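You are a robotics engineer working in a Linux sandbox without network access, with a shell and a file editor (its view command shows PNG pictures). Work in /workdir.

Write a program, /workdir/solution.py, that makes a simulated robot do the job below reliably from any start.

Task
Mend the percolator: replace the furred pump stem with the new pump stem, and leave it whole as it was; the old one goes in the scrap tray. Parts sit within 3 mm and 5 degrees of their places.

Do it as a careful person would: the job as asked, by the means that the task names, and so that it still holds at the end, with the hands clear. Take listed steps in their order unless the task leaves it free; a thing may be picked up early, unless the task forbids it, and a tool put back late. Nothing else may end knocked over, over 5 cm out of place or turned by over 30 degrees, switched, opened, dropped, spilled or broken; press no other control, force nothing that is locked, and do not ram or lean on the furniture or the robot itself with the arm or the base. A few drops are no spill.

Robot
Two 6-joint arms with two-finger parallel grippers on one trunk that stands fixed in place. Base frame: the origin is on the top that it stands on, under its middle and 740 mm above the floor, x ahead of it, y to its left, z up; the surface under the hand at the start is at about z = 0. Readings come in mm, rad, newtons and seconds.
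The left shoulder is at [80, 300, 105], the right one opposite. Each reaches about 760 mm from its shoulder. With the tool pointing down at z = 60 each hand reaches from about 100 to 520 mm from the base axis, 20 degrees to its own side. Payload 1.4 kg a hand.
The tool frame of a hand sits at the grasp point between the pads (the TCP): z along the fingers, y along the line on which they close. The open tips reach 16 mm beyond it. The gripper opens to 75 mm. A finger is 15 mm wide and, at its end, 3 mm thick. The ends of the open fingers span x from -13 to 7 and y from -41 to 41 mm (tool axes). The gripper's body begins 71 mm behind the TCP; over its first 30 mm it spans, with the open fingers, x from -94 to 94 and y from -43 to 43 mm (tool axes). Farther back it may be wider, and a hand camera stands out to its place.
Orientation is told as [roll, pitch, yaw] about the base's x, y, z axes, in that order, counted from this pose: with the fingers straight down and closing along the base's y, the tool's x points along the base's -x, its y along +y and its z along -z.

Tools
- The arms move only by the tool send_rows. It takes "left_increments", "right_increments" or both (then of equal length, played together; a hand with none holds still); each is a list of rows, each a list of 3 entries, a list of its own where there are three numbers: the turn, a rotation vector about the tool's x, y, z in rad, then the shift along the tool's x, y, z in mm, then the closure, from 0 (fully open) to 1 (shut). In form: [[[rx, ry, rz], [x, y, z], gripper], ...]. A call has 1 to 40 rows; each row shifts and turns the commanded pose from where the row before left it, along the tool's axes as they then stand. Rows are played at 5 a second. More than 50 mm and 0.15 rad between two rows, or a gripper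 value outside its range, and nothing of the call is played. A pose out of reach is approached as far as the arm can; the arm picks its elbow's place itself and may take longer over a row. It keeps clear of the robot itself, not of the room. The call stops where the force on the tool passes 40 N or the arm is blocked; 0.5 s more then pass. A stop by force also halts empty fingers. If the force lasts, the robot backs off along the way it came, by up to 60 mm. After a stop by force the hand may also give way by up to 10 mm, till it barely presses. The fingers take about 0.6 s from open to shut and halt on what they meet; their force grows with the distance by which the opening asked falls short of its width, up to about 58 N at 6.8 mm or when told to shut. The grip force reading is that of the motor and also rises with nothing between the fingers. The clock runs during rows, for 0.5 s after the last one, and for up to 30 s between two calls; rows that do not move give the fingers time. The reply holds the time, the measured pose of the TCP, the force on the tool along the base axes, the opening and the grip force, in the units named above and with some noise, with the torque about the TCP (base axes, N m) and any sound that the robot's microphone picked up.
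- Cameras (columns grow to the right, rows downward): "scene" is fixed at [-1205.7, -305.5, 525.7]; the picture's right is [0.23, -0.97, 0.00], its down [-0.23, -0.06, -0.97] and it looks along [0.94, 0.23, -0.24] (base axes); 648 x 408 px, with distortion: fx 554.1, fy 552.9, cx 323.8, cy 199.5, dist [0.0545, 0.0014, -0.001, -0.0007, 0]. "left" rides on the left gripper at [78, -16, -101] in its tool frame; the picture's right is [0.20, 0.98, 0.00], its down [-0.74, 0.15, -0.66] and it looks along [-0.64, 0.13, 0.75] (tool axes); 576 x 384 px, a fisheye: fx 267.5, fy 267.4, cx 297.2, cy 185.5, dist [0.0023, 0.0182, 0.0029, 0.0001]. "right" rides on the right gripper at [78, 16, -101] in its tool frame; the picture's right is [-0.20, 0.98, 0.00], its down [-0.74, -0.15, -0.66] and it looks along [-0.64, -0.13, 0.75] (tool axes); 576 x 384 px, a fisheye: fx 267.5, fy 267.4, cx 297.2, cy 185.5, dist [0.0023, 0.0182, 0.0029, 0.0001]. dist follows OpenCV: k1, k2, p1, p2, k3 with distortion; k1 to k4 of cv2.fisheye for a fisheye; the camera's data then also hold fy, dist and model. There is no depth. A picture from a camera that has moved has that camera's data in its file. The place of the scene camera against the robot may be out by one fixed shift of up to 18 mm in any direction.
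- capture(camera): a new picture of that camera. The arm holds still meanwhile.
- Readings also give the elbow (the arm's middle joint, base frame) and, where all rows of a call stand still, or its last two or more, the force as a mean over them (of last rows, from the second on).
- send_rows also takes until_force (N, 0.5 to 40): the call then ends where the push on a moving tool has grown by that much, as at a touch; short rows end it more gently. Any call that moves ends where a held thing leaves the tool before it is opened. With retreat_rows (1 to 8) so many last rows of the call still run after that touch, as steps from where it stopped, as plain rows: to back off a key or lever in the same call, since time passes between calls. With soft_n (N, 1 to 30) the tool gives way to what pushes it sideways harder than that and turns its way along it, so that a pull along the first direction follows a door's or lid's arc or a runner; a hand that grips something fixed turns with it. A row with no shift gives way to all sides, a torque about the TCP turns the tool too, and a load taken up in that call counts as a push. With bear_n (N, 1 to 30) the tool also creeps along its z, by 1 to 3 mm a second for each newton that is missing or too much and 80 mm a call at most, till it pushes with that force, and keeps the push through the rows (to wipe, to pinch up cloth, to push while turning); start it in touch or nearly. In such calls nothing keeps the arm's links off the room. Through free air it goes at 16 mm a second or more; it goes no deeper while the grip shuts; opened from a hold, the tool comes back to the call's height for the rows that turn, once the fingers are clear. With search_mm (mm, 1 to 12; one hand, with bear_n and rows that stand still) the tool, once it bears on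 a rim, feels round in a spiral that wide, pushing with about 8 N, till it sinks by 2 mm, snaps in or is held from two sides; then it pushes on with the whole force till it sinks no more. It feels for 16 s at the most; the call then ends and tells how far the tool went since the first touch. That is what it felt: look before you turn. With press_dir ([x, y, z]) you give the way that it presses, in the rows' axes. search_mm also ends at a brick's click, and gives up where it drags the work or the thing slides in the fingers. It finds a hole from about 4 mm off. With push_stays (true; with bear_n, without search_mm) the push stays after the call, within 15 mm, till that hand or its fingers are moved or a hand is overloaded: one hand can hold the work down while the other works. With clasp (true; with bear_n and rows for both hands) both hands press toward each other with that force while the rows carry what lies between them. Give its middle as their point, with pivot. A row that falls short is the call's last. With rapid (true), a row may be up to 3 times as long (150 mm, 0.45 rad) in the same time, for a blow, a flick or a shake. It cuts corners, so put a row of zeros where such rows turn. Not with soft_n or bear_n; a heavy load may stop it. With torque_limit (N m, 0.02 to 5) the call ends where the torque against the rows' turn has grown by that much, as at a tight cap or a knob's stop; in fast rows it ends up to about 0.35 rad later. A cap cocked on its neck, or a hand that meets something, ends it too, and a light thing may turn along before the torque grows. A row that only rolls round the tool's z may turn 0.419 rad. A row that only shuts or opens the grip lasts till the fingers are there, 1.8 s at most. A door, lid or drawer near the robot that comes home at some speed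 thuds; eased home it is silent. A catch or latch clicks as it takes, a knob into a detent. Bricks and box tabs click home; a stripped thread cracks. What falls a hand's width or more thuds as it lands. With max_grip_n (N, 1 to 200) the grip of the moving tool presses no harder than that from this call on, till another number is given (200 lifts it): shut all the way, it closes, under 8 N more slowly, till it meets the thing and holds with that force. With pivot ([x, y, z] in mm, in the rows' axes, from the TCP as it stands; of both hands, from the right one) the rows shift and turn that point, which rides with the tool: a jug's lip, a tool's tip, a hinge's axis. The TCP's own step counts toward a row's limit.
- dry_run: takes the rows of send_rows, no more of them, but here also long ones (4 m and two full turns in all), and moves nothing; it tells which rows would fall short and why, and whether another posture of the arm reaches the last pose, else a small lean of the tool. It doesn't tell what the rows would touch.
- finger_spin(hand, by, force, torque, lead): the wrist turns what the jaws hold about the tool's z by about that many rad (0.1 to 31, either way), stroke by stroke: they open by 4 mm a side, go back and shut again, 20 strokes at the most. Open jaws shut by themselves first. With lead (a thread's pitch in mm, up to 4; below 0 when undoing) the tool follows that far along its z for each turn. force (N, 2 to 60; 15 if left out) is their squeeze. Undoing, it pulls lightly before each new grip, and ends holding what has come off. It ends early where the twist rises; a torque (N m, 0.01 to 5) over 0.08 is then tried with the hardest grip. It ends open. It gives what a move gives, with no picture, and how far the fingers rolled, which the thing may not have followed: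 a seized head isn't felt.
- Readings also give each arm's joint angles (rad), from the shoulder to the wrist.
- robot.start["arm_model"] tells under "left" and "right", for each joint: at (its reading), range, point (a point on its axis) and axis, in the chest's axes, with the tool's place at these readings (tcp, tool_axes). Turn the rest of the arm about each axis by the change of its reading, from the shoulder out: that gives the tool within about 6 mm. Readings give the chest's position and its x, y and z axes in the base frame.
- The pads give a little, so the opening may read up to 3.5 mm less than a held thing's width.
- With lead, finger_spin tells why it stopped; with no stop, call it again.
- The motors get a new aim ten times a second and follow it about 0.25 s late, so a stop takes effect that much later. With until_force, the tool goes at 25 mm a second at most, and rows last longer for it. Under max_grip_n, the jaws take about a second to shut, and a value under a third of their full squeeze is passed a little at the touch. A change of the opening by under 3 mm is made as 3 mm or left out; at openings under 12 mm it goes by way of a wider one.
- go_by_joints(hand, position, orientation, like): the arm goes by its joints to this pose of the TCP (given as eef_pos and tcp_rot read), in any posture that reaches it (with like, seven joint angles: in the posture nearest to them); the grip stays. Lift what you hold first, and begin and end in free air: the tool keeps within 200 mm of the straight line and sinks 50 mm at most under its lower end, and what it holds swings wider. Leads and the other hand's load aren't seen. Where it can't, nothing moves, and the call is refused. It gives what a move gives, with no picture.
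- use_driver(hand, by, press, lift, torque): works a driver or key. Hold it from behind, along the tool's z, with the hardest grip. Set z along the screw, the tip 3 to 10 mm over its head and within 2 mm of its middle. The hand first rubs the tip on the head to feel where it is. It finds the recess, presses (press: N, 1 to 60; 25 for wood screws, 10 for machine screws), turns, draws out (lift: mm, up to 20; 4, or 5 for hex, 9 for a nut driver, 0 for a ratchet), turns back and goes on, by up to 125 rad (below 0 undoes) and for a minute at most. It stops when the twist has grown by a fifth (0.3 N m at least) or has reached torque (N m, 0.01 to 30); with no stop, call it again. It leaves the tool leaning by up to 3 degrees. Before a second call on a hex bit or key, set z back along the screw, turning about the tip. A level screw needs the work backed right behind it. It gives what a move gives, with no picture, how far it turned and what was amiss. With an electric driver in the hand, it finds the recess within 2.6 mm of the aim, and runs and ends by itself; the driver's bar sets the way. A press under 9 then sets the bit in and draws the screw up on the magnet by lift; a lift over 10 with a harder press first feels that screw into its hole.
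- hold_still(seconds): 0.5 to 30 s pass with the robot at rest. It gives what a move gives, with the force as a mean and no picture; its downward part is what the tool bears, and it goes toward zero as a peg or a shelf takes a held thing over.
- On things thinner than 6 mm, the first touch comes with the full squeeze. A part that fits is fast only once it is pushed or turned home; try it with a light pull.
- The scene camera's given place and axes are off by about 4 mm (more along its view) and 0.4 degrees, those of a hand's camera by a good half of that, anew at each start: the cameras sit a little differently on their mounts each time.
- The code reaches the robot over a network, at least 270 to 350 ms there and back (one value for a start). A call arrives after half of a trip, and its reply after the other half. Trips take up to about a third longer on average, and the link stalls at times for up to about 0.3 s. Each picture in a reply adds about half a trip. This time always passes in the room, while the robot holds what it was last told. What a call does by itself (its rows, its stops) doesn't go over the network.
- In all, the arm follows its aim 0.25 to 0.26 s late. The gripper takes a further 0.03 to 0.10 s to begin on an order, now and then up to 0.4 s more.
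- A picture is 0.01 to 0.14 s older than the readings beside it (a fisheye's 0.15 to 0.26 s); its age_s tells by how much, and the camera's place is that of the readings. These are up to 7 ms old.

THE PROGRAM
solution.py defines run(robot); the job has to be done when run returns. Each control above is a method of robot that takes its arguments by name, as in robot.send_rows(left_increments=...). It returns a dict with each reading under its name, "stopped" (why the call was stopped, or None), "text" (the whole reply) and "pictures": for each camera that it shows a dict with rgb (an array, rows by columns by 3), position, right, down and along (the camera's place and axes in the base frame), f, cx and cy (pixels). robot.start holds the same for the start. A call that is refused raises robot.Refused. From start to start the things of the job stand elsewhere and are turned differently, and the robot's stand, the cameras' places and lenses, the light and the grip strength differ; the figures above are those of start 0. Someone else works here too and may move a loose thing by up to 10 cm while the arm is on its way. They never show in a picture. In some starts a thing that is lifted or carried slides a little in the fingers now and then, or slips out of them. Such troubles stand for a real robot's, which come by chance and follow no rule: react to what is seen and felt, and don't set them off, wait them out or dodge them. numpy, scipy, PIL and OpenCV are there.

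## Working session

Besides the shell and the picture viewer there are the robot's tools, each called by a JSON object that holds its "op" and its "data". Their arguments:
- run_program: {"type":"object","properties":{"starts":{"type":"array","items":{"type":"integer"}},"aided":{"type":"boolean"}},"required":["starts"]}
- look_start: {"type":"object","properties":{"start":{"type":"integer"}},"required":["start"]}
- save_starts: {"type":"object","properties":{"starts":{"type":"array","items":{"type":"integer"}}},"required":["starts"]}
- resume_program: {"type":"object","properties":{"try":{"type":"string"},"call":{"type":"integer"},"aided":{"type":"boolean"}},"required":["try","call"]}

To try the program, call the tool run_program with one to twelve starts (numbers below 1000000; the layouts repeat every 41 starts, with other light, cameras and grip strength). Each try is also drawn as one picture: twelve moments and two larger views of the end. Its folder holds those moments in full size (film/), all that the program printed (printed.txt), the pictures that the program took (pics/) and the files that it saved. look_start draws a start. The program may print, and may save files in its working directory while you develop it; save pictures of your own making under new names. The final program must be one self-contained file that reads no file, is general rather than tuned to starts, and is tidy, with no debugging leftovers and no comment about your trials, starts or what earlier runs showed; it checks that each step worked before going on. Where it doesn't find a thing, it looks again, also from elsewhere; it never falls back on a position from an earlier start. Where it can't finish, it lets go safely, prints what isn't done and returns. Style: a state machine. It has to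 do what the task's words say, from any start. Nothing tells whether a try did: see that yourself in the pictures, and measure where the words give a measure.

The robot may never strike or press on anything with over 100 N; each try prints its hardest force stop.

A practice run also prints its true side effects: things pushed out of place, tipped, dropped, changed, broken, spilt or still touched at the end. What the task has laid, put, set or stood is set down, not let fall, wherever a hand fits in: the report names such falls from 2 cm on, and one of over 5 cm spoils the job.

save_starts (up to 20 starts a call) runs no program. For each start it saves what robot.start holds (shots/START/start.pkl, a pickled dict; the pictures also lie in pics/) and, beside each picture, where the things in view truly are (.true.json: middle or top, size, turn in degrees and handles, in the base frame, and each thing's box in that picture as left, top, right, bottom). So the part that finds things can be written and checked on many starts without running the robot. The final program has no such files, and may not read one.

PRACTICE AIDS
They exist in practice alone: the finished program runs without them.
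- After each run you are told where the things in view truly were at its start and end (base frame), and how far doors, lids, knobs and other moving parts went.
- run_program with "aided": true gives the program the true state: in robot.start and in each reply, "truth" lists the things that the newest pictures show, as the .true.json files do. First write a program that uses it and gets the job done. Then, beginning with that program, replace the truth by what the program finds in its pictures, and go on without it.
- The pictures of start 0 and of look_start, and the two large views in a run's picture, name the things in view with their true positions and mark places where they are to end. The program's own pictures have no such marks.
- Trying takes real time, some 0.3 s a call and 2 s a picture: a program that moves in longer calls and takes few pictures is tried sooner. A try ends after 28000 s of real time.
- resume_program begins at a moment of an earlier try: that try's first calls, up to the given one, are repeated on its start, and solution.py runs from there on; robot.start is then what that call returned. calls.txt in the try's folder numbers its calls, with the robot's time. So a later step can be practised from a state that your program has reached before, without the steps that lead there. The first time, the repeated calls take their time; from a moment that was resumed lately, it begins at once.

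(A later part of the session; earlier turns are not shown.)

```bash
cd /workdir && cat src/60_job.py
```

```text
WORK_AREA = (np.array([230.0, 0.0, 0.0]), 420.0)  # middle and reach
FAR_DROP = 1.8  # mm by which things look lower from afar than from near by
SIDE_LEAD = -1.1  # mm inward of its host's axis at which a held part is aimed
NUDGES = [(0, 0), (-2.2, 0), (2.2, 0), (-4.4, 0), (4.4, 0), (0, 2.2), (0, -2.2), (0, 0)]  # mm outward, sideways


class Job:
    """The state machine: each state is a method that returns the next state."""

    MOST_TROUBLES = 14

    def __init__(self, robot):
        self.robot = robot
        self.arms = [Arm(robot, side) for side in ("left", "right")]
        self.bench = Bench(self.arms)
        self.planner = Planner(self.bench)
        self.pictures, self.clutter = [], {}
        self.move = None
        self.grip = None  # the held part's pose in the tool frame
        self.holder = None  # the arm that is at the pot's handle
        self.target = None  # where the held part's base is to end
        self.threaded = np.zeros(3)  # how the spring's stem looked from the hand that took the spring off it
        self.correction = np.zeros(3)
        self.nudges = 0
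        self.lid_failures = 0
        self.troubles = 0

    def run(self, state):
        while state is not None:
            try:
                state = state()
            except (Trouble, self.robot.Refused) as trouble:
                print(f"{state.__name__}: {trouble}")
                self.troubles += 1
                if isinstance(trouble, Slipped) and self.grip is not None:
                    self.lose_part()
                if state == self.give_up:
                    break
                state = self.recover if self.troubles <= self.MOST_TROUBLES + 3 else self.give_up
        undone = self.bench.undone()
        print("Not done: " + "; ".join(undone) if undone else "The percolator is mended.")

    # Moving about

    def carries(self, arm):
        return self.grip is not None and arm is self.move.arm

    def space(self, arm, other_pose=None):
        """The room for an arm and what it holds."""
        if self.grip is not None:
            self.move.part.place = self.move.arm.pose * self.grip
        if not self.carries(arm):
            return self.bench.space(arm, max(arm.width, 75 * (1 - arm.closure)), other_pose=other_pose)
        part = self.move.part
        held = self.grip.to_world(surface_points(part.shape.outline, 12.0))
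        return self.bench.space(arm, arm.width, gone=self.bench.with_riders(part), held=held, other_pose=other_pose)

    def travel(self, arm, goal):
        """Takes an arm, and what it holds, to goal on a clear way."""
        route = self.space(arm).route(arm.aim, goal, self.bench.pot.pose.p if self.carries(arm) else None)
        if route is None:
            raise Hemmed(f"the {arm.side} arm has no clear way")
        stopped = arm.move(*route, step=30)["stopped"]
        if length(arm.pose.p - goal.p) > (25 if arm.aim is goal else 15):
            arm.aim = arm.pose
            raise (Trouble if stopped else Hemmed)(f"the {arm.side} arm didn't get through")
        arm.lag = arm.lag + 0.5 * (arm.aim.p - arm.pose.p)

    def park(self, arm):
        if arm is not self.holder and length(arm.aim.p - arm.rest.p) > 20:
            self.travel(arm, arm.rest)

    def holding_at(self, base):
        return self.move.holding(self.grip, base)

    def footing(self):
        return self.move.part.footing(self.move.arm.pose * self.grip)

    def hover(self):
        """How far over its grasp the hand is clear of the part's stack."""
        part = self.move.part
        return max(self.bench.top(part.root) + 12 - part.pose.p[2] - part.floor, 30)

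    def clearance(self):
        """How far over its seat the held part is clear of its host's stack."""
        move = self.move
        return self.bench.top(move.host.root) - move.end[2] + 14

    def shortfall(self):
        """How far over its seat the held part is."""
        return (self.move.arm.pose * self.grip).p[2] - self.target[2]

    def let_go_of_pot(self):
        arm, self.holder = self.holder, None
        arm.grip(HANDLE_OPENING)
        arm.move(self.move.brace.shifted(-45 * self.move.brace.R[:, 2]), step=12)
        self.park(arm)

    # Looking

    def look(self, arm):
        picture = arm.look()
        if self.grip is not None:
            self.move.part.place = self.move.arm.pose * self.grip
        return picture

    def views(self, arm, point, pitch, sought=()):
        """Pictures of the parts sought at a point from one place after another, by this arm and then by the other."""
        for looker in (arm, self.bench.other(arm)):
            if looker is self.holder:
                continue
            self.park(self.bench.other(looker))
            if not self.carries(looker):
                looker.closure = 0.0
            held = self.bench.with_riders(self.move.part) if self.carries(looker) else []
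            used = []
            for pose in view_poses(self.space(looker), point, pitch, self.bench.screens([*sought, *held])):
                if len(used) < 3 and all(length(pose.p - place) > 70 for place in used):
                    used.append(pose.p)
                    try:
                        self.travel(looker, pose)
                    except Hemmed:
                        continue
                    yield self.look(looker)

    def look_across(self, arm, pose, sideways):
        """Two pictures from either side of a pose and a little behind it; they tell how far off a thing is."""
        level = unit(np.cross(pose.R[:, 1], UP))
        space, pictures = self.space(arm), []
        for side in np.array([-1, 1]) * (1 if np.cross(level, pose.p - arm.aim.p)[2] > 0 else -1):
            choices = [pose.shifted(side * share * sideways * np.cross(UP, level) - back * level)
                       for share in (1, 0.7, 0.4, 0) for back in (35, 15, -5)]
            ease = np.minimum(space.ease([[choice] for choice in choices]), 8)
            self.travel(arm, choices[np.argmax(ease)])
            pictures.append(self.look(arm))
        return pictures

    def mark_of(self, part):
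        """What shows best where a part is: the lid on a closed pot, else the lowest part of its stack."""
        bench = self.bench
        return bench.lid if part.root is bench.pot and bench.lid.host is bench.pot else part.root

    def follow(self, part, pictures, reach=130):
        """Seeks a part's stack round its last place and notes where it is. Tells whether it was found."""
        bench, root, mark = self.bench, part.root, self.mark_of(part)
        if root.fallen or root is bench.spring:
            pose = bench.sight(root, root.shape.middle(root.place), reach, pictures[-1])
            if pose is not None and length(root.shape.middle(pose) - root.shape.middle(root.place)) > 8:
                root.place = pose
            return pose is not None
        rise = 0 if mark is root else mark.seat
        floor = TRAY_FLOOR * bench.in_tray(root)
        pose, share, _ = search_standing(mark.shape, [floor + rise], root.place.p, reach, pictures,
                                         bench.screens(bench.with_riders(root)), bench.taken(root), lean=0.02)
        moved = length(pose.p[:2] - root.place.p[:2]) > 15
        if share < FOUND + 0.1 * moved:
            return False
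        root.place = upright(pose.p - rise * UP)
        if moved and root is bench.pot:
            self.follow_handle(pictures, 60)
        return True

    def follow_handle(self, pictures, degrees):
        bench = self.bench
        found, dark = find_handle(bench.pot.place, pictures, bench.handle_bearing + np.radians(span(degrees, 1)))
        if dark > 0.5:
            bench.handle_bearing = found

    def find(self, arm, part):
        """Looks for a part's stack until a picture shows it. Returns that picture."""
        bench, mark, pictures = self.bench, self.mark_of(part), []
        point = mark.shape.middle(mark.pose) if mark.fallen else mark.pose.p + mark.shape.rings[0, 1] * UP
        for picture in self.views(arm, point, part.pitch, bench.with_riders(part.root)):
            if self.follow(part, [picture]):
                return picture
            pictures.append(picture)
        if part.root is bench.pot and pictures and self.follow(part, pictures, 300):
            return best_views(mark.shape, mark.pose, pictures, (), 1)[0]
        part.root.lost = part.root is not bench.pot
        raise Trouble(f"the {part.name} isn't to be seen")

    def seen_twice(self, part, picture):
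        """The pose in which this picture and one from elsewhere both show a lost part, or None."""
        pose = self.bench.sight(part, picture.camera.p, 450, picture)
        if pose is None:
            return None
        middle = part.shape.middle(pose)
        views = self.views(picture.arm, middle, 20, self.bench.with_riders(part))
        for other in itertools.islice((view for view in views if length(view.camera.p - picture.camera.p) > 50), 2):
            pose = self.bench.sight(part, middle, 30, other)
            if pose is not None:
                before, middle = middle, part.shape.middle(pose)
                if length(middle - before) < 12:
                    return pose
        return None

    def find_tray(self, arm):
        """Sees that the tray is in its place, or else where it is now. Tells whether it was in its place."""
        bench, pictures = self.bench, []
        for picture in self.views(arm, bench.tray.p, 30):
            if tray_shows(bench.tray, picture, bench.screens()):
                return True
            pictures.append(picture)
            pose, red = find_tray(bench.tray.p, 130, pictures, bench.screens())
            if len(pictures) > 1 and red > 0.8:
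                bench.tray = pose
                return False
        raise Trouble("the tray isn't to be seen")

    def measure(self, part, pictures):
        """Fits a part that is about where it was thought to be; a thin one gets its height from its host."""
        screens = self.bench.screens([part])
        lean = 0.02 if len(pictures) > 1 else 0.003
        if part.host is not None and part.shape.radius < 40:
            guess = self.measure(part.host, pictures) * upright(part.seat * UP)
            if part.shape is SPRING:
                return guess
            pose, share = fit_standing(part.shape, guess, pictures, screens, 20 if part.astray else 3, 0, lean)
            return pose if share > FOUND else guess
        if part.fallen and part.shape is STEM:
            pose, share = fit_lying(STEM, part.place, pictures, screens)
            return pose if share > FOUND else part.place
        if part.fallen or part.shape is SPRING:
            pose = self.bench.sight(part, part.shape.middle(part.place), 30, pictures[-1])
            if pose is None:
                raise Moved(f"the {part.name} isn't where it was")
            part.place = pose if len(pictures) == 1 else fit_spring(SPRING.middle(pose), pictures, screens)[0]
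            return part.place
        pose, share = fit_standing(part.shape, part.pose, pictures, screens, lean=lean)
        if share < FOUND + 0.1:
            self.follow(part, pictures, 30)
            pose, share = fit_standing(part.shape, part.pose, pictures, screens, lean=0.03)
        if share < FOUND:
            raise Moved(f"the {part.name} isn't where it was")
        if part.host is None:
            part.place = upright(pose.p)
        return pose

    def check_grip(self, picture):
        """Notes how the held part sits in the fingers."""
        arm, part = self.move.arm, self.move.part
        if arm.width < part.width - 4:
            raise Slipped(f"the {part.name} isn't in the hand")
        if part.shape is not SPRING:
            pivot = picture.tool.to_world([0, 0, part.pad])
            pose, share = fit_held(part.shape, picture.tool * self.grip, picture, pivot)
            if share > FOUND:
                self.grip = picture.tool.inverse() * pose
        part.place = picture.tool * self.grip

    def off_stem(self, stem):
        """How far the held spring looks to be from a stem's collar, outward and sideways."""
        picture = self.look(self.move.arm)
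        pose, _ = fit_standing(STEM, stem.pose, [picture], (), 10, 5, 0.03)
        apart = (picture.tool * self.grip).p - pose.to_world(self.move.part.seat * UP)
        return at_height(turn([0, 0, -bearing(picture.tool.R[:, 2])]) @ apart, 0)

    def lose_part(self):
        """Notes where a part that slipped may have landed: back on its old host, on a new one or anywhere."""
        bench, move = self.bench, self.move
        part, base = move.part, self.footing()
        host, mouth = (bench.pot, 30) if part.shape is STEM else (move.host, 12)
        if part.host is None and host is not None and length((base - host.pose.p)[:2]) < mouth:
            part.host = host
        for rider in bench.with_riders(part):
            rider.place, rider.astray = upright(at_height(base, 0)), rider.host is not None
        self.grip, part.lost = None, part.host is None

    # States

    def survey(self):
        """Each arm looks round from above, which also shows how its joints differ from their readings."""
        for arm in self.arms:
            arm.move(Pose(at_height(arm.pose.p - [25, 0, 0], 165), pointing(0, 15)), arm.posed(*SURVEY_VIEWS[0]))
            pictures = []
            for change in (0, (8, 0, 15, 5, 0, 0)):
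                for view in SURVEY_VIEWS:
                    arm.move(arm.posed(*np.add(view, change)), step=35)
                    pictures.append(arm.look())
                features = track_features(pictures)
                arm.mount, error = calibrate(arm.chain, arm.read_mount, pictures, features)
                if error < SOUND_ERROR:
                    break
            for picture in pictures:
                arm.locate(picture)
            self.pictures += pictures
            self.clutter[arm] = feature_cloud(pictures, features) - arm.chain.shift
            arm.aim = arm.pose
            arm.move(*[arm.posed(angle, 220, 220, 22) for angle in (20, -10, -35)], arm.rest, step=35)
        return self.level

    def level(self):
        """Lets the arms agree with each other, and with the heights at which the lid and the new stem stand."""
        own = [[picture for picture in self.pictures if picture.arm is arm] for arm in self.arms]
        errors, screens = [], []
        for shape, z in ((LID, self.bench.lid.seat), (STEM, 0)):
            pose, share, _ = max((search_standing(shape, [z, z - 8, z + 8], *WORK_AREA, pictures, screens, screens)
                                  for pictures in own), key=lambda find: find[2])
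            if share > FOUND:
                pose = upright(at_height(pose.p, z))
                errors.append([sighting_error(shape, pose, pictures, screens) for pictures in own])
                screens = [(POT, upright(at_height(pose.p, 0)))]
        apart = [left - right for left, right in errors if left is not None and right is not None]
< truncated lines 304-360 >
...rt.lost)
        riders, centre = bench.with_riders(part), at_height((part.place or part.pose).p, 0)
        chart = Chart(centre, 450, 8.0)
        chance = bench.open_table(chart, part) * np.exp(-np.linalg.norm(chart.points - centre, axis=-1) / 110)
        for _ in range(14):
            point = chart.peaks(chance * spread_over(chance, np.hypot(*chart.stencil(70)) < 70), 1, 0)[0]
            chance[np.linalg.norm(chart.points - point, axis=-1) < 50] *= 0.3
            arm = min(self.arms, key=lambda arm: length(point - arm.base))
            for picture in itertools.islice(self.views(arm, point, 20, riders), 1):
                pose = self.seen_twice(part, picture)
                if pose is not None:
                    part.place, part.host, part.lost, part.astray = pose, None, False, False
                    return self.choose
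                chance[ndimage.binary_erosion(in_view(chart.points, picture, bench.screens(riders)), iterations=2)
                       & (np.linalg.norm(chart.points - picture.camera.p, axis=-1) < 450)] *= 0.1
        self.troubles += 4
        part.lost = part.host is None
        raise Trouble(f"the {part.name} isn't to be found")

    def reach_handle(self):
        """The other hand goes to the pot's handle, since the lid is a push fit."""
        bench, move = self.bench, self.move
        arm, before = bench.other(move.arm), bench.pot.place.p
        picture = self.find(arm, bench.lid)
        if length(bench.pot.place.p - before) > 15:
            return self.choose
        self.follow_handle([picture], 16)
        move.brace = self.planner.handle_grasp(arm, move.grasp(bench.lid.pose))
        self.park(move.arm)
        arm.closure = 1 - HANDLE_OPENING / 75
        self.travel(arm, move.brace.shifted(-45 * move.brace.R[:, 2]))
        shifts = span(20, 1)[:, None] * move.brace.R[:, 1]
        weights, dark = darkest(bench.bar_middles(HANDLE[5:10]) + shifts[:, None], [arm.look()], bench.pot.place)
        if dark > 0.5:
            move.brace = move.brace.shifted(weights @ shifts)
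        arm.settle(move.brace.shifted(-45 * move.brace.R[:, 2]), 1.5)
        self.holder = arm
        return self.take_handle

    def take_handle(self):
        bench, move, arm = self.bench, self.move, self.holder
        before = bench.pot.place.p
        self.find(move.arm, bench.lid)
        if length(bench.pot.place.p - before) > 18:
            raise Moved("the pot isn't where it was")
        if arm.feel(move.brace, 6, 8) > 10:
            raise Trouble("the hand met something at the handle")
        arm.settle(arm.aim, 1.5)
        arm.grip(0, 30)
        if not 10 < arm.width < 26:
            raise Trouble("the hand missed the handle")
        return self.grasp

    def approach(self):
        """Sees that the part is still in its place."""
        part = self.move.part
        before = part.pose.p
        self.find(self.move.arm, part)
        if length(part.pose.p - before) > 25 or part.fallen != self.move.fallen:
            return self.choose
        return self.pinch if isinstance(self.move, Flip) else self.grasp

    def grasp(self):
        move = self.move
        arm, part = move.arm, move.part
        self.park(self.bench.other(arm))
        arm.closure = 0.0
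        if move.rights:
            arm.grip(part.opening)
        over = move.grasp(part.pose).shifted(self.hover() * UP)
        if part.shape is SPRING and not move.rights:
            pictures = self.look_across(arm, over.shifted(10 * UP), 50)
        else:
            self.travel(arm, over)
            pictures = [arm.look()]
        try:
            pose = self.measure(part, pictures)
        except Moved:
            part.missed()
            raise
        if part.fallen != move.fallen:
            raise Moved(f"the {part.name} isn't as it looked")
        grasp = move.grasp(pose)
        arm.closure = 1 - part.opening / 75
        arm.settle(grasp.shifted(self.hover() * UP), 1.5)
        if arm.feel(grasp, 5, 6) > 3:
            raise Trouble(f"the hand met something at the {part.name}")
        arm.settle(arm.aim, 0.8)
        arm.grip(0, part.force)
        if not -3 < arm.width - part.width < (9 if part.fallen and part.shape is SPRING else 3):
            part.missed()
            raise Trouble(f"the fingers closed to {arm.width:.0f} mm on the {part.name}")
        self.grip = arm.pose.inverse() * (pose if part.fallen else upright(pose.p))
        self.grip.p[1] = 0
        if part.shape is SPRING:
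            self.threaded = np.zeros(3) if part.host is None else self.off_stem(part.host)
        return self.lift

    def lift(self):
        bench, arm, part = self.bench, self.move.arm, self.move.part
        start, rise = arm.aim, self.planner.lift(part, part.pose.p, part.host)
        if arm.feel(start.shifted(rise * UP), 25 if part is bench.lid else 8, 6) > 5:
            arm.feel(start, 5, 4)
            self.grip = None
            raise Trouble(f"the {part.name} doesn't come off")
        part.host, part.astray = None, False
        self.check_grip(arm.look())
        if self.holder is not None:
            self.let_go_of_pot()
        self.nudges, self.correction = 0, part.correction
        return self.set_down if self.move.host is None else self.align

    def set_down(self):
        bench, move = self.bench, self.move
        arm = move.arm
        if move.spot[2] > 0 and not self.find_tray(arm):
            move.spot = at_height(bench.tray.p, TRAY_FLOOR)
        self.park(bench.other(arm))
        self.travel(arm, self.holding_at(move.spot + 45 * UP))
        self.check_grip(arm.look())
        arm.move(self.holding_at(move.spot + 16 * UP), step=12)
        short = arm.feel(self.holding_at(move.spot - 22 * UP), 4, 3, slack=30)
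        if short >= 30:
            self.check_grip(arm.look())
        if not move.rights and (not short or self.footing()[2] > move.spot[2] + 10):
            bench.block(move.spot)
            raise Trouble(f"the {move.part.name} didn't meet the table")
        return self.release

    def pinch(self):
        """Takes a flat part that lies on its back by its rim, and lifts it."""
        move = self.move
        arm, part = move.arm, move.part
        self.park(self.bench.other(arm))
        arm.closure = 1 - move.opening / 75
        self.travel(arm, move.grasp(part.pose, -30).shifted(20 * UP))
        before = part.pose
        pose = self.measure(part, [arm.look()])
        if pose.angle_to(before) > 0.3:
            raise Moved(f"the {part.name} isn't as it looked")
        arm.settle(move.grasp(pose, -20), 1.0)
        for depth in (-5, move.DEPTH):
            if arm.feel(move.grasp(pose, depth), 5, 4) > 5:
                raise Trouble(f"the hand met something at the {part.name}")
        arm.grip(0, 25)
        arm.move(arm.aim.shifted(90 * UP), step=5)
        if arm.width < 1:
            part.missed()
            raise Trouble(f"the fingers missed the rim of the {part.name}")
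        self.grip = move.grip
        return self.turn_over

    def turn_over(self):
        """Stands the pinched part on its far edge, base down, and lets the near edge down on one finger."""
        move = self.move
        arm, part = move.arm, move.part
        self.travel(arm, self.holding_at(move.spot + 35 * UP))
        arm.feel(self.holding_at(move.spot - 6 * UP), 4, 4)
        self.grip, part.place = None, upright(move.spot)
        arm.grip(move.opening)
        for pose in move.leaving():
            arm.feel(pose, 5, 4)
        return self.check

    def align(self):
        """Holds the part over its host, and measures both in the same pictures."""
        bench, move = self.bench, self.move
        arm, part, host = move.arm, move.part, move.host
        top = bench.top(host.root)
        self.park(bench.other(arm))
        over = self.holding_at(at_height(host.pose.p, top + (15 if part.shape is STEM else 27)))
        pictures = self.look_across(arm, over, part.shape.radius + 43)
        self.check_grip(pictures[-1])
        try:
            pose = self.measure(host, pictures)
        except Moved:
            return self.find_host
        if host.shape is STEM:
            self.target = pose.to_world(STEM.height * UP) + (part.seat - STEM.height) * UP
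        else:
            self.target = at_height(pose.to_world(POT.height * UP), pose.p[2] + part.seat)
        return self.seat

    def find_host(self):
        """The host has been moved: looks for it, and plans the rest of the move anew."""
        move = self.move
        self.troubles += 1
        if self.troubles > self.MOST_TROUBLES:
            raise Trouble(f"the {move.host.name} can't be made out")
        self.find(self.bench.other(move.arm), move.host)
        self.move = self.planner.again(move)
        return self.set_down if self.move.host is None else self.align

    def seat(self):
        """Lowers the part by feel."""
        bench, move = self.bench, self.move
        arm, part = move.arm, move.part
        nudge = np.add(NUDGES[self.nudges], (part.lead, SIDE_LEAD)) * [1, arm.inward]
        target = self.target + self.correction + turn([0, 0, arm.outward(self.target) + move.give_swing]) @ [*nudge, 0]
        clear = self.clearance()
        entry = 12 if part.shape is STEM else clear - 9
        arm.settle(self.holding_at(target + clear * UP), 1.0, step=10)
        arm.heard = ""
        if not arm.feel(self.holding_at(target + entry * UP), 5, 8 if part.shape is STEM else 4):
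            arm.settle(arm.aim, 0.5)
            arm.feel(self.holding_at(target - 8 * UP), 3, 2, slack=12)
        if 5.5 <= self.shortfall() < 22:
            self.check_grip(arm.look())
        short = self.shortfall()
        if part is bench.lid and (short < 7 or "snap" in arm.heard):
            return self.press_lid
        if part is bench.spring and short < SPRING.height:
            miss = self.off_stem(move.host) - self.threaded
            if length(miss) < 7:
                return self.release
            self.correction = self.correction - 5 * turn([0, 0, bearing(arm.aim.R[:, 2])]) @ unit(miss)
        elif -6.5 < short < 5.5:
            return self.release
        return self.back_off

    def back_off(self):
        """Lifts a part that is blocked, for another try."""
        arm = self.move.arm
        self.nudges += 1
        arm.move(arm.aim.shifted((self.clearance() - self.shortfall()) * UP), step=6)
        if self.nudges == len(NUDGES):
            raise Trouble(f"the {self.move.part.name} doesn't go on")
        return self.align

    def press_lid(self):
        """Pushes the lid till it is heard to snap home.

        A lid that cocks leans the way it has to go. If a level one fails twice, the stem under it is seated anew.
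        """
        arm, lid = self.move.arm, self.bench.lid
        touch = arm.pose
        for force in (22, 31):
            if "snap" not in arm.heard:
                arm.feel(touch.shifted(-0.8 * force * UP), force, 2, slack=30)
            arm.move(arm.pose.shifted(1.5 * UP), step=8)
            if "snap" in arm.heard:
                return self.release
            self.check_grip(arm.look())
            if lean_of(lid.place.R[:, 2]) > 2.5:
                self.correction = self.correction + 3 * unit(at_height(lid.place.R[:, 2], 0))
                return self.back_off
        self.troubles += 2
        self.lid_failures += 1
        lid.astray = True
        self.bench.new.astray = self.lid_failures % 2 == 0
        return self.release

    def release(self):
        move = self.move
        arm, part = move.arm, move.part
        part.place, part.host = arm.pose * self.grip, move.host
        if not part.fallen:
            part.place = upright(self.footing())
        self.grip = None
        arm.grip(part.opening)
        if part.shape is SPRING and part.host is not None:
            arm.grip(0, part.force)
            if arm.width < part.width - 3:
                part.astray = part.lost = True
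            arm.grip(part.opening)
        arm.move(arm.aim.shifted(max(self.bench.top(part.root) + 29 - arm.aim.p[2], 30) * UP), step=10)
        return self.check

    def check(self):
        """Sees that the part is where it was put."""
        arm, part = self.move.arm, self.move.part
        picture = self.find(arm, part)
        if part.host is not None and part.shape is STEM:
            return self.check_lean
        if part.host is not None and part.shape is not SPRING:
            pose, share = fit_standing(part.shape, part.pose, [picture], self.bench.screens([part]), 4, 4, 0.05)
            if share < 0.3 or length(pose.p - part.pose.p) > 8:
                part.astray = True
                raise Trouble(f"the {part.name} isn't in its seat")
        return self.choose

    def check_lean(self):
        """Sees that the stem stands in the well of the pot's floor. On the well's rim it leans the way it has to go."""
        bench, arm, stem = self.bench, self.move.arm, self.move.part
        pictures = self.look_across(arm, arm.aim, 60)
        seat = self.measure(bench.pot, pictures) * upright(stem.seat * UP)
        pose, _ = fit_leaning(STEM, seat, pictures, bench.screens([stem]))
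        off = at_height(seat.to_local(pose.to_world(STEM.height * UP)), 0)
        if length(off) > 4.4:
            stem.astray, stem.correction = True, stem.correction + 3 * unit(off)
            raise Trouble(f"the {stem.name} leans in the pot")
        return self.choose

    def recover(self):
        """Gets the hands clear; a part that is still held is put aside."""
        move = self.move
        if move is None:
            return self.choose if self.bench.tray else self.locate
        arm = move.arm
        self.planner.snags.append(move.grasp(move.part.pose) if self.grip is None else self.holding_at(move.end))
        if self.grip is None and arm.closure > 1 - move.opening / 75:
            arm.grip(move.opening)
        if self.holder is not None:
            self.let_go_of_pot()
        if arm.aim.p[2] < 170:
            arm.feel(Pose(at_height(arm.aim.p, 175), arm.aim.R), 10, 10)
        if self.grip is None:
            return self.choose
        if not move.rights:
            self.move = self.planner.aside(move.part, [arm], [arm], move)
        return self.turn_over if isinstance(move, Flip) else self.set_down

    def give_up(self):
        """Lowers what is held till it rests, lets go and lifts the hands."""
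        for arm in self.arms:
            if self.carries(arm):
                arm.feel(arm.pose.shifted(-(self.footing()[2] + 10) * UP), 4, 5)
            if self.carries(arm) or arm is self.holder:
                arm.grip(arm.width + 24)
            if arm.pose.p[2] < 170:
                arm.feel(Pose(at_height(arm.pose.p, 175), arm.aim.R), 10, 10)
        return None

    def finish(self):
        for arm in self.arms:
            self.park(arm)
        return None


def run(robot):
    job = Job(robot)
    job.run(job.survey)
```

```bash
cd /workdir && sed -n 300,365p src/60_job.py; cat t_ln.py; grep -n "def fit_leaning" -A28 src/25_shapes.py
```

```text
                pose = upright(at_height(pose.p, z))
                errors.append([sighting_error(shape, pose, pictures, screens) for pictures in own])
                screens = [(POT, upright(at_height(pose.p, 0)))]
        apart = [left - right for left, right in errors if left is not None and right is not None]
        for i, arm in enumerate(self.arms):
            heights = [pair[i][2] for pair in errors if pair[i] is not None]
            arm.chain.shift = arm.chain.shift + at_height((i - 0.5) * np.mean(apart or [np.zeros(3)], axis=0),
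                                                          -np.mean(heights or [0]) - FAR_DROP)
            arm.aim = arm.pose
            for picture in own[i]:
                arm.locate(picture)
        return self.locate

    def locate(self):
        """Finds the pot, the new stem and the tray in the pictures so far."""
        bench, pictures = self.bench, self.pictures
        pose, share, _ = search_standing(LID, [bench.lid.seat], *WORK_AREA, pictures)
        if share < FOUND:
            return self.look_round
        bench.pot.place = upright(at_height(pose.p, 0))
        bench.handle_bearing, dark = find_handle(bench.pot.place, pictures, np.radians(np.arange(0, 360, 2)))
        screens = bench.screens([bench.new])
        pose, share, _ = search_standing(STEM, [0], *WORK_AREA, pictures, screens, [(POT, bench.pot.place)])
        tray, red = find_tray(*WORK_AREA, pictures, screens)
        if share < FOUND or dark < 0.4 or red < 0.7:
            return self.look_round
        bench.new.place, bench.tray = upright(at_height(pose.p, 0)), tray
        bench.map_table(pictures, np.concatenate([cloud + arm.chain.shift for arm, cloud in self.clutter.items()]))
        self.pictures = []
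        return self.choose

    def look_round(self):
        """Takes more pictures, from other places than before."""
        self.troubles += 4
        if self.troubles > self.MOST_TROUBLES:
            raise Trouble("the pot, the new stem or the tray isn't to be seen")
        self.pictures = self.pictures if self.troubles <= 4 else []
        for arm in self.arms:
            angles = np.arange(-25, 90, 25) + self.troubles
            for angle in angles:
                arm.move(arm.posed(angle, 160 + 4 * self.troubles, 200, 12 + self.troubles / 2), step=35)
                self.pictures.append(arm.look())
            arm.move(*[arm.posed(angle, 200, 215, 20) for angle in angles[::-1]], arm.rest, step=35)
        return self.level

    def choose(self):
        if self.troubles > self.MOST_TROUBLES:
            return self.finish
        if any(part.lost for part in self.bench.parts):
            return self.seek
        self.planner.least_ease = max(6 - self.troubles, 1)
        self.move = self.planner.next_move()
        if self.move is None:
            return self.finish
        self.troubles += self.move.rights
        return self.approach if self.move.brace is None else self.reach_handle

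    def seek(self):
        """Looks over the table for a lost part, first where it is likeliest to be."""
        bench = self.bench
        part = next(part for part in bench.parts[::-1] if part.lost)
        riders, centre = bench.with_riders(part), at_height((part.place or part.pose).p, 0)
        chart = Chart(centre, 450, 8.0)
        chance = bench.open_table(chart, part) * np.exp(-np.linalg.norm(chart.points - centre, axis=-1) / 110)
        for _ in range(14):
            point = chart.peaks(chance * spread_over(chance, np.hypot(*chart.stencil(70)) < 70), 1, 0)[0]
from t_over import *
import core
d=rundir(sys.argv[1]); J=bench_of(d,sys.argv[2]); B=J.bench; O=[]; B.new.host=B.pot
P=[load(f'{d}/p/{n}.pkl') for n in sys.argv[3:]]
pot,q=fit_standing(POT,B.pot.pose,P,B.screens([B.pot,B.new,B.spring]),lean=0.02); seat=pot*upright(4*UP)
pose,q=fit_leaning(STEM,seat,P,B.screens([B.new])); print(seat.to_local(pose.p),np.degrees(pose.R[:,2]@seat.R)[:2],q,'tip',seat.to_local(pose.to_world(136*UP)))
for p in P:
    im=p.rgb[...,::-1].copy(); c=p.project(pot.p+100*UP).astype(int); k=6; im=cv2.copyMakeBorder(im,100,100,100,100,0); im=cv2.resize(im[c[1]+40:c[1]+160,c[0]+40:c[0]+160],None,fx=k,fy=k,interpolation=cv2.INTER_CUBIC)
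    for u,v in p.project(pose.to_world(visible_edges(STEM,pose,p,B.screens([B.new]))[0])): cv2.circle(im,(int((u-c[0]+60.5)*k),int((v-c[1]+60.5)*k)),2,(0,0,255),-1)
    O.append(im[::-1,::-1]); print(p.camera.p)
cv2.imwrite('v/m.png',np.hstack(O))
173:def fit_leaning(shape, guess, pictures, screens):
174-    """Fits a tall shape whose base is about at guess, and which may lean by some degrees."""
175-    shifts, leans = span(5, 2.5), span(0.09, 0.015)
176-    poses = [guess * Pose([x, y, 0], turn([a, b, 0])) for x, y, a, b in itertools.product(shifts, shifts, leans, leans)]
177-    return best_fit(shape, poses, pictures, screens, (4, 4, 2, 0.08, 0.08), guess)
178-
179-
180-def fit_among(shape, guesses, offsets, pictures, screens, spread):
181-    """Fits a shape that is about at one of the guesses, shifted by one of the offsets."""
182-    ranked = []
183-    for guess in guesses:
184-        scores = likeness(shape, [guess.shifted(offset) for offset in offsets], pictures, screens, thin=2)
185-        ranked.append((scores.max(), guess.shifted(offsets[np.argmax(scores)])))
186-    ranked.sort(key=lambda entry: -entry[0])
187-    fits = [fit_shape(shape, pose, pictures, screens, spread) for _, pose in ranked[:4]]
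188-    return max(fits, key=lambda fit: likeness(shape, [fit[0]], pictures, screens)[0])
189-
190-
191-def fit_lying(shape, guess, pictures, screens=()):
192-    """Fits a long shape that lies near guess; the shorter it is, the more it may be turned from there."""
193-    middle, yaw = shape.middle(guess), bearing(guess.R[:, 2])
194-    offsets = [x * heading(yaw) + y * heading(yaw + np.pi / 2)
195-               for x in span(5 + shape.height / 8, 1.5) for y in span(6, 1.2)]
196-    guesses = [shape.lying(middle, angle) for angle in yaw + span(min(24 / shape.height, np.pi / 2), 3 / shape.height)]
197-    return fit_among(shape, guesses, offsets, pictures, screens, (3, 3, 2, 0.1, 0.02))
198-
199-
200-def fit_overturned(shape, place, pictures, screens):
201-    """Fits a flat shape that lies on its back near place."""
```

```bash
cd /workdir && python t_ln.py 62_start85 190 188 190; cat src/25_shapes.py
```

```text
[ 2.9  2.4 -1.7] [-1.5 -0.8] 0.6363636363636364 tip [ -0.7   0.6 134.2]
[182.2 290.8 263.4]
[114.9 191.5 262.8]
class Shape:
    """A turned part: its outline of (radius, height) corners, and which of its edges show in pictures.

    From below, the rings under show instead. rests are the degrees of tilt at which it can lie on a table.
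    """

    def __init__(self, outline, rings, sides=(), under=(), rests=()):
        self.outline, self.rests = np.array(outline, float), rests
        self.rings, self.under, self.sides = np.array(rings, float), under, np.array(sides, float).reshape(-1, 4)
        self.radius, self.height = self.outline.max(axis=0)

    def middle(self, pose):
        return pose.to_world(self.height / 2 * UP)

    def lying(self, place, yaw, rest=0):
        """The pose in one of its rests, with its middle over place and its top towards yaw."""
        axes = turn([0, 0, yaw]) @ turn([0, np.radians(self.rests[rest]), 0])
        return Pose(at_height(place - self.height / 2 * axes[:, 2], -np.min(self.outline @ axes[2, ::2])), axes)

    def edges(self, eye):
        """Points and directions of the edges, as seen from eye (all in the part's frame)."""
        points, directions = [], []
        for r, z in self.under if self.under and eye[2] < 0 else self.rings:
            angles = np.linspace(0, 2 * np.pi, int(14 + 1.3 * r), endpoint=False) + bearing(eye)
            points.append(np.stack([r * np.cos(angles), r * np.sin(angles), np.full(len(angles), z)], axis=1))
            directions.append(np.stack([-np.sin(angles), np.cos(angles), 0 * angles], axis=1))
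        for r0, z0, r1, z1 in self.sides:
            r, z = np.linspace((r0, z0), (r1, z1), int(min(z1 - z0, 70) / 3) + 2).T
            slope = (r1 - r0) / (z1 - z0)
            cosine = (r0 + slope * (eye[2] - z0)) / max(np.hypot(eye[0], eye[1]), 1e-6)
            for side in (-1, 1) if abs(cosine) < 1 else ():
                out = heading(bearing(eye) + side * np.arccos(cosine))
                points.append(r[:, None] * out + z[:, None] * UP)
                directions.append(np.tile(unit(slope * out + UP), (len(r), 1)))
        return np.concatenate(points), np.concatenate(directions)

    def hides(self, points, eye):
        """Which of the points this shape hides from the eye (all in the part's frame)."""
        way = unit(eye[:2] - points[:, :2])
        hidden = np.abs(way[:, 0] * eye[1] - way[:, 1] * eye[0]) < self.radius
        points = points[hidden]
        sight = eye - points
        (r0, z0), (r1, z1) = self.outline[:-1].T, self.outline[1:].T
        r0, r1, z1 = r0 - 0.15, r1 - 0.15, np.where(np.abs(z1 - z0) < 0.01, z0 - 0.01, z1)
        slope = (r1 - r0) / (z1 - z0)
        r, rise = r0 + slope * (points[:, 2:] - z0), slope * sight[:, 2:]
        a = np.sum(sight[:, :2] ** 2, axis=1, keepdims=True) - rise ** 2
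        b = np.sum(sight[:, :2] * points[:, :2], axis=1, keepdims=True) - rise * r
        c = np.sum(points[:, :2] ** 2, axis=1, keepdims=True) - r ** 2
        square = b * b - a * c
        share = (np.array([-1, 1])[:, None, None] * np.sqrt(np.abs(square)) - b) / a
        along = (points[:, 2:] + share * sight[:, 2:] - z0) / (z1 - z0)
        hit = (square > 0) & (along >= 0) & (along <= 1) & (share < 1)
        hidden[hidden] = np.any(hit & (share * np.linalg.norm(sight, axis=1, keepdims=True) > 1.5), axis=(0, 2))
        return hidden


def upright(place):
    return Pose(place, np.eye(3))


def in_view(points, picture, screens):
    """Which of the points lie in the picture, hidden neither by the hand nor by a (shape, pose) of screens."""
    shown = sample(picture.usable, picture.project(points)) > 0.99
    for screen, place in screens:
        shown[shown] = ~screen.hides(place.to_local(points[shown]), place.to_local(picture.camera.p))
    return shown


def visible_edges(shape, pose, picture, screens):
    """Points and directions, in the part's frame, of the edges in view."""
    points, directions = shape.edges(pose.to_local(picture.camera.p))
    shown = in_view(pose.to_world(points), picture, [(shape, pose), *screens])
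    return points[shown], directions[shown]


def in_picture(picture, points, directions):
    """Pixels of edge points, and the unit normals of the edges there."""
    pixels = picture.project(points)
    along = unit(picture.project(points + 0.5 * directions) - pixels)
    return pixels, along[..., ::-1] * [-1, 1]


def edge_strength(picture, pixels, normals):
    """How much more the colour changes across these edges than along them, and whether they are in view."""
    xx, xy, yy, usable = np.moveaxis(sample(slopes_of(picture), pixels), -1, 0)
    nx, ny = normals[..., 0], normals[..., 1]
    across = np.maximum(nx * nx * xx + 2 * nx * ny * xy + ny * ny * yy, 0)
    return np.maximum(np.sqrt(across) - np.sqrt(np.maximum(xx + yy - across, 0)), 0), usable > 0.99


def likeness(shape, poses, pictures, screens=(), thin=1):
    """How well the pictures show the shape at each of these poses, which lie close together."""
    places, axes = np.array([t.p for t in poses]), np.array([t.R for t in poses])
    total, count = np.zeros((2, len(poses)))
    for picture in pictures:
        points, directions = visible_edges(shape, poses[len(poses) // 2], picture, screens)
        for batch in batches(len(poses), 300) if len(points) else ():
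            turned = axes[batch].transpose(0, 2, 1)
            strength, usable = edge_strength(picture, *in_picture(
                picture, places[batch, None] + points[::thin] @ turned, directions[::thin] @ turned))
            total[batch] += np.sum(usable * strength / (strength + 4), axis=1)
            count[batch] += usable.sum(axis=1)
    return total / (count + 10)


def match_edges(shape, pose, picture, screens, reach):
    """Edge points in the part's frame, with the pixels and normals of the picture's edges nearest to them."""
    points, directions = visible_edges(shape, pose, picture, screens)
    pixels, normals = in_picture(picture, pose.to_world(points), directions @ pose.R.T)
    offsets = np.arange(-reach - 0.5, reach + 0.6, 0.5)
    if not len(points):
        return points, pixels, normals, np.zeros(0)
    strength, usable = edge_strength(picture, pixels[:, None] + offsets[:, None] * normals[:, None], normals[:, None])
    inner = strength[:, 1:-1]
    peaks = (inner >= strength[:, :-2]) & (inner > strength[:, 2:]) & usable[:, :-2] & usable[:, 2:]
    worth = peaks * inner / (inner + 4) * np.exp(-0.5 * (offsets[1:-1] / reach) ** 2)
    rows, best = np.arange(len(points)), worth.argmax(axis=1)
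    before, peak, after = (strength[rows, best + i] for i in range(3))
    offset = offsets[best + 1] + 0.25 * (after - before) / np.maximum(2 * peak - before - after, 1e-6)
    weight = np.where(worth[rows, best] > 0, peak / (peak + 4), 0) * (peak > 1.2)
    return points, pixels + np.where(weight > 0, offset, 0)[:, None] * normals, normals, weight


def fit_shape(shape, guess, pictures, screens=(), spread=(5, 5, 3, 0.002, 0.002), reaches=(3, 2, 1.5, 1.5), prior=None):
    """The pose near guess at which the shape's edges fit the pictures, and the share of them that do.

    spread tells how far the place (mm) and the lean (rad) may well be from prior, or else from guess.
    """
    prior = prior or guess

    def pose_of(x):
        return Pose(prior.p + x[:3], prior.R @ turn([x[3], x[4], 0]))

    def residuals(x):
        pose = pose_of(x)
        return np.concatenate([np.sum((picture.project(pose.to_world(points)) - pixels) * normals, axis=1) * weight
                               for picture, (points, pixels, normals, weight) in zip(pictures, matches)])[:, None]

    x = np.concatenate([guess.p - prior.p, np.cross(UP, guess.R[:, 2] @ prior.R)[:2]])
    for reach in reaches:
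        matches = [match_edges(shape, pose_of(x), picture, screens, reach) for picture in pictures]
        x = robust_fit(residuals, x, 0, spread, 0.25 * reach, 3)
    weights = np.concatenate([match[3] for match in matches])
    fitting = (weights > 0) & (np.abs(residuals(x)[:, 0]) < weights)
    return pose_of(x), float(fitting.sum() / (len(weights) + 5))


def span(reach, step):
    """Values from -reach to reach, with 0 in the middle."""
    count = int(round(reach / step))
    return step * np.arange(-count, count + 1)


def best_fit(shape, poses, pictures, screens, spread, prior, tries=4):
    """Fits the shape from the likeliest few of these poses; returns the best pose and its share of fitting edges."""
    scores = likeness(shape, poses, pictures, screens, thin=2)
    marks = np.array([np.concatenate([pose.p, 40 * pose.R[:, 2]]) for pose in poses])
    fits = []
    for _ in range(tries):
        best = int(np.argmax(scores))
        fits.append(fit_shape(shape, poses[best], pictures, screens, spread, prior=prior))
        scores[np.linalg.norm(marks - marks[best], axis=1) < 2.0] = -1
    return max(fits, key=lambda fit: likeness(shape, [fit[0]], pictures, screens)[0])


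def fit_standing(shape, guess, pictures, screens=(), across=6.0, height=4.0, lean=0.003):
    """Fits a shape that stands within so many mm of guess."""
    poses = [guess.shifted([x, y, z]) for x in span(across, 1.0) for y in span(across, 1.0) for z in span(height, 1.3)]
    return best_fit(shape, poses, pictures, screens, (across, across, max(height / 2, 0.05), lean, lean), guess)


def fit_leaning(shape, guess, pictures, screens):
    """Fits a tall shape whose base is about at guess, and which may lean by some degrees."""
    shifts, leans = span(5, 2.5), span(0.09, 0.015)
    poses = [guess * Pose([x, y, 0], turn([a, b, 0])) for x, y, a, b in itertools.product(shifts, shifts, leans, leans)]
    return best_fit(shape, poses, pictures, screens, (4, 4, 2, 0.08, 0.08), guess)


def fit_among(shape, guesses, offsets, pictures, screens, spread):
    """Fits a shape that is about at one of the guesses, shifted by one of the offsets."""
    ranked = []
    for guess in guesses:
        scores = likeness(shape, [guess.shifted(offset) for offset in offsets], pictures, screens, thin=2)
        ranked.append((scores.max(), guess.shifted(offsets[np.argmax(scores)])))
    ranked.sort(key=lambda entry: -entry[0])
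    fits = [fit_shape(shape, pose, pictures, screens, spread) for _, pose in ranked[:4]]
    return max(fits, key=lambda fit: likeness(shape, [fit[0]], pictures, screens)[0])


def fit_lying(shape, guess, pictures, screens=()):
    """Fits a long shape that lies near guess; the shorter it is, the more it may be turned from there."""
    middle, yaw = shape.middle(guess), bearing(guess.R[:, 2])
    offsets = [x * heading(yaw) + y * heading(yaw + np.pi / 2)
               for x in span(5 + shape.height / 8, 1.5) for y in span(6, 1.2)]
    guesses = [shape.lying(middle, angle) for angle in yaw + span(min(24 / shape.height, np.pi / 2), 3 / shape.height)]
    return fit_among(shape, guesses, offsets, pictures, screens, (3, 3, 2, 0.1, 0.02))


def fit_overturned(shape, place, pictures, screens):
    """Fits a flat shape that lies on its back near place."""
    offsets = [(x, y, 0) for x in span(24, 2) for y in span(24, 2)]
    guesses = [shape.lying(place, yaw, rest) for rest, tilt in enumerate(shape.rests)
               for yaw in np.radians(range(0, 360, 8 if tilt < 180 else 360))]
    return fit_among(shape, guesses, offsets, pictures, screens, (3, 3, 2, 0.05, 0.03))


def fit_spring(place, pictures, screens):
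    """Fits the spring, which stands or lies on the table near place."""
    fits = [fit_standing(SPRING, upright(at_height(place, 0)), pictures, screens, height=2.6),
            fit_lying(SPRING, SPRING.lying(place, 0), pictures, screens)]
    return max(fits, key=lambda fit: likeness(SPRING, [fit[0]], pictures, screens)[0])


def fit_held(shape, guess, picture, pivot):
    """Fits a shape that may have slid down between the fingers and turned about the point pivot."""
    across = picture.tool.R[:, 1]
    level = unit(np.cross(across, UP))
    turned = [Pose(pivot, turn(across * angle)) * guess.shifted(-pivot) for angle in span(0.21, 0.03)]
    fits = []
    for slide in (0, 9, 18):
        poses = [pose.shifted(x * level + (z - slide) * UP) for pose in turned for x in span(5, 1) for z in span(5, 1)]
        pose, share = best_fit(shape, poses, [picture], (), (4, 4, 4, 0.05, 0.05), guess.shifted(-slide * UP), tries=5)
        fits.append((share * likeness(shape, [pose], [picture])[0] * (1 - 0.005 * slide), pose, share))
    return max(fits, key=lambda fit: fit[0])[1:]
```

View /workdir/v/m.png

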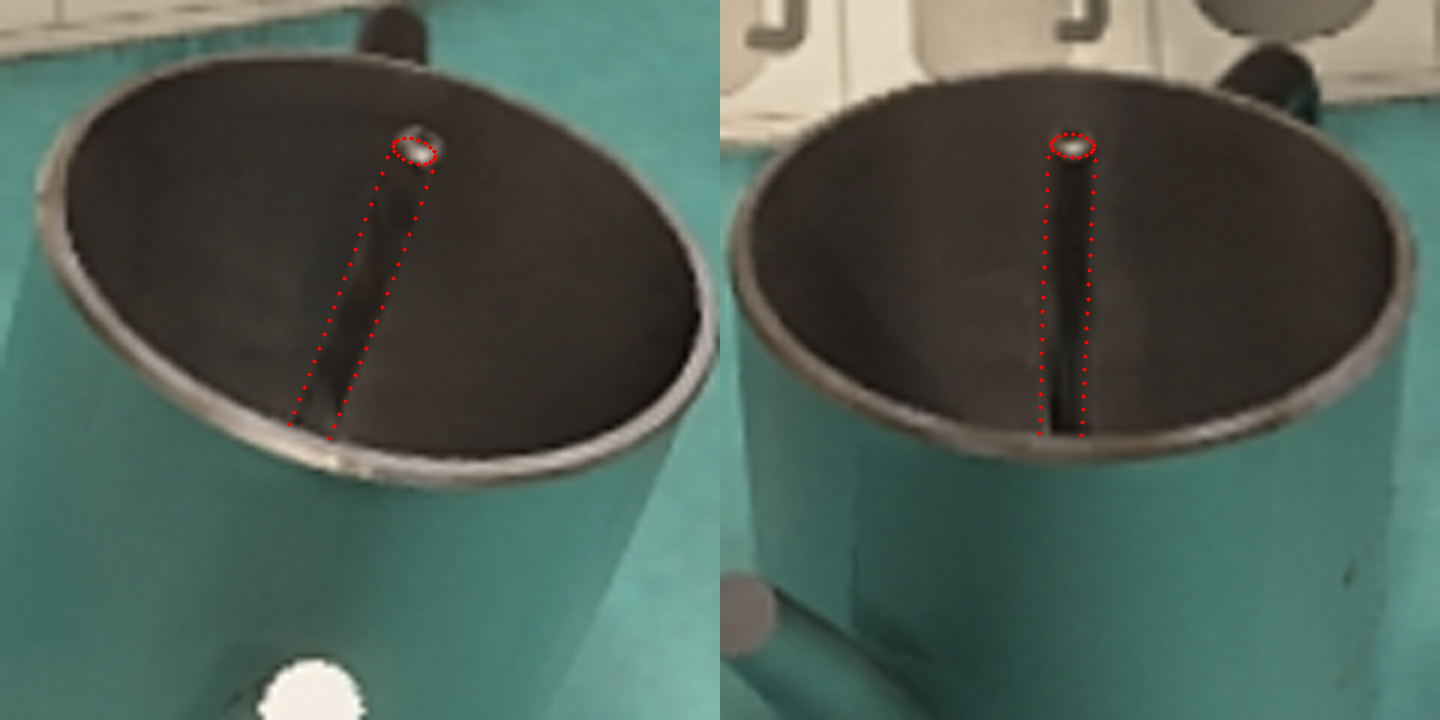

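```bash
cd /workdir && cat sl2.sh; ./sl2.sh 062 | cut -c1-200 | head -50; cat src/26_parts.py
```

```text
#!/bin/bash
# sl2.sh RUN : states, fits, stem truth
f=$(ls -d runs/0*$1|tail -1)/log.txt
grep -E "^==|^!!|fit_|TIP|REL|short|^   T |mg|max_grip" $f | sed -E 's/^   T .*(newstem [^|]*).*/   T \1/' | cut -c1-150
POT = Shape(outline=[(0, 0), (57, 0), (52.3, 124), (49.2, 124), (53, 4), (0, 4)], rings=[(52.4, 122.4), (49.2, 124)])
LID = Shape(outline=[(0, 0), (49, 0), (49, 6), (53.7, 6), (53.7, 7), (35, 15), (14, 20), (14.5, 40), (11, 46), (0, 47)],
            rings=[(53.7, 7), (11.1, 45.3)], sides=[(14.3, 22, 14.5, 38)],
            under=[(53.7, 6.3), (44.7, 0)], rests=(138, 180))
SPREADER = Shape(outline=[(0, 0), (43.2, 0), (43.2, 1), (10.2, 6), (10.2, 14.2), (0, 14.2)],
                 rings=[(43.2, 1), (10.1, 14), (3.9, 14)], sides=[(10.1, 8, 10.1, 13.5)],
                 under=[(43.2, 0), (3.9, 0)], rests=(180,))
BASKET = Shape(outline=[(0, 0), (43.1, 0), (43.1, 38.2), (42.1, 39.2), (40.3, 39.2), (40.3, 2.7), (6.8, 2.7),
                        (6.8, 38.7), (0, 39)],
               rings=[(43.1, 38.4), (40.1, 39), (6.9, 38.7), (3.8, 39), (43.1, 1), (40.1, 2.7)],
               sides=[(6.8, 8, 6.8, 37), (43.1, 4, 43.1, 36)])
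STEM = Shape(outline=[(0, 0), (30, 0), (30, 2.5), (18, 9), (3.5, 13), (3.5, 53), (8, 53), (8, 55), (3.5, 55),
                      (3.5, 136.3), (0, 136.3)],
             rings=[(30.1, 2.5), (8, 53.7), (3.2, 136.3)], sides=[(3.5, 15, 3.5, 50), (3.5, 73, 3.5, 134)],
             rests=(101.2,))
SPRING = Shape(outline=[(0, 0), (6.8, 0), (6.8, 16), (0, 16)],
               rings=[(6.5, 15.5), (6.5, 0.5)], sides=[(7, 1, 7, 15)], rests=(90,))

# Middle lines of the pot's handle and spout (mm from its axis towards the handle, height).
HANDLE = np.array([(66, 112), (76, 112), (87, 112), (94, 107), (98, 101), (98, 90), (97, 80), (96, 70), (96, 59),
                   (95, 48), (91, 42), (85, 37), (76, 35), (67, 34)], float)
SPOUT = np.linspace((-58, 65), (-87, 118), 8)
BEAD = Shape(outline=[(0, -8), (8, -8), (8, 8), (0, 8)], rings=[])  # a short piece of either
TRAY_SIZE = (200.0, 110.0, 28.0)
TRAY_FLOOR = 4.0
HANDLE_OPENING = 44.0ls: cannot access 'runs/0*062': No such file or directory
grep: /log.txt: No such file or directory
```

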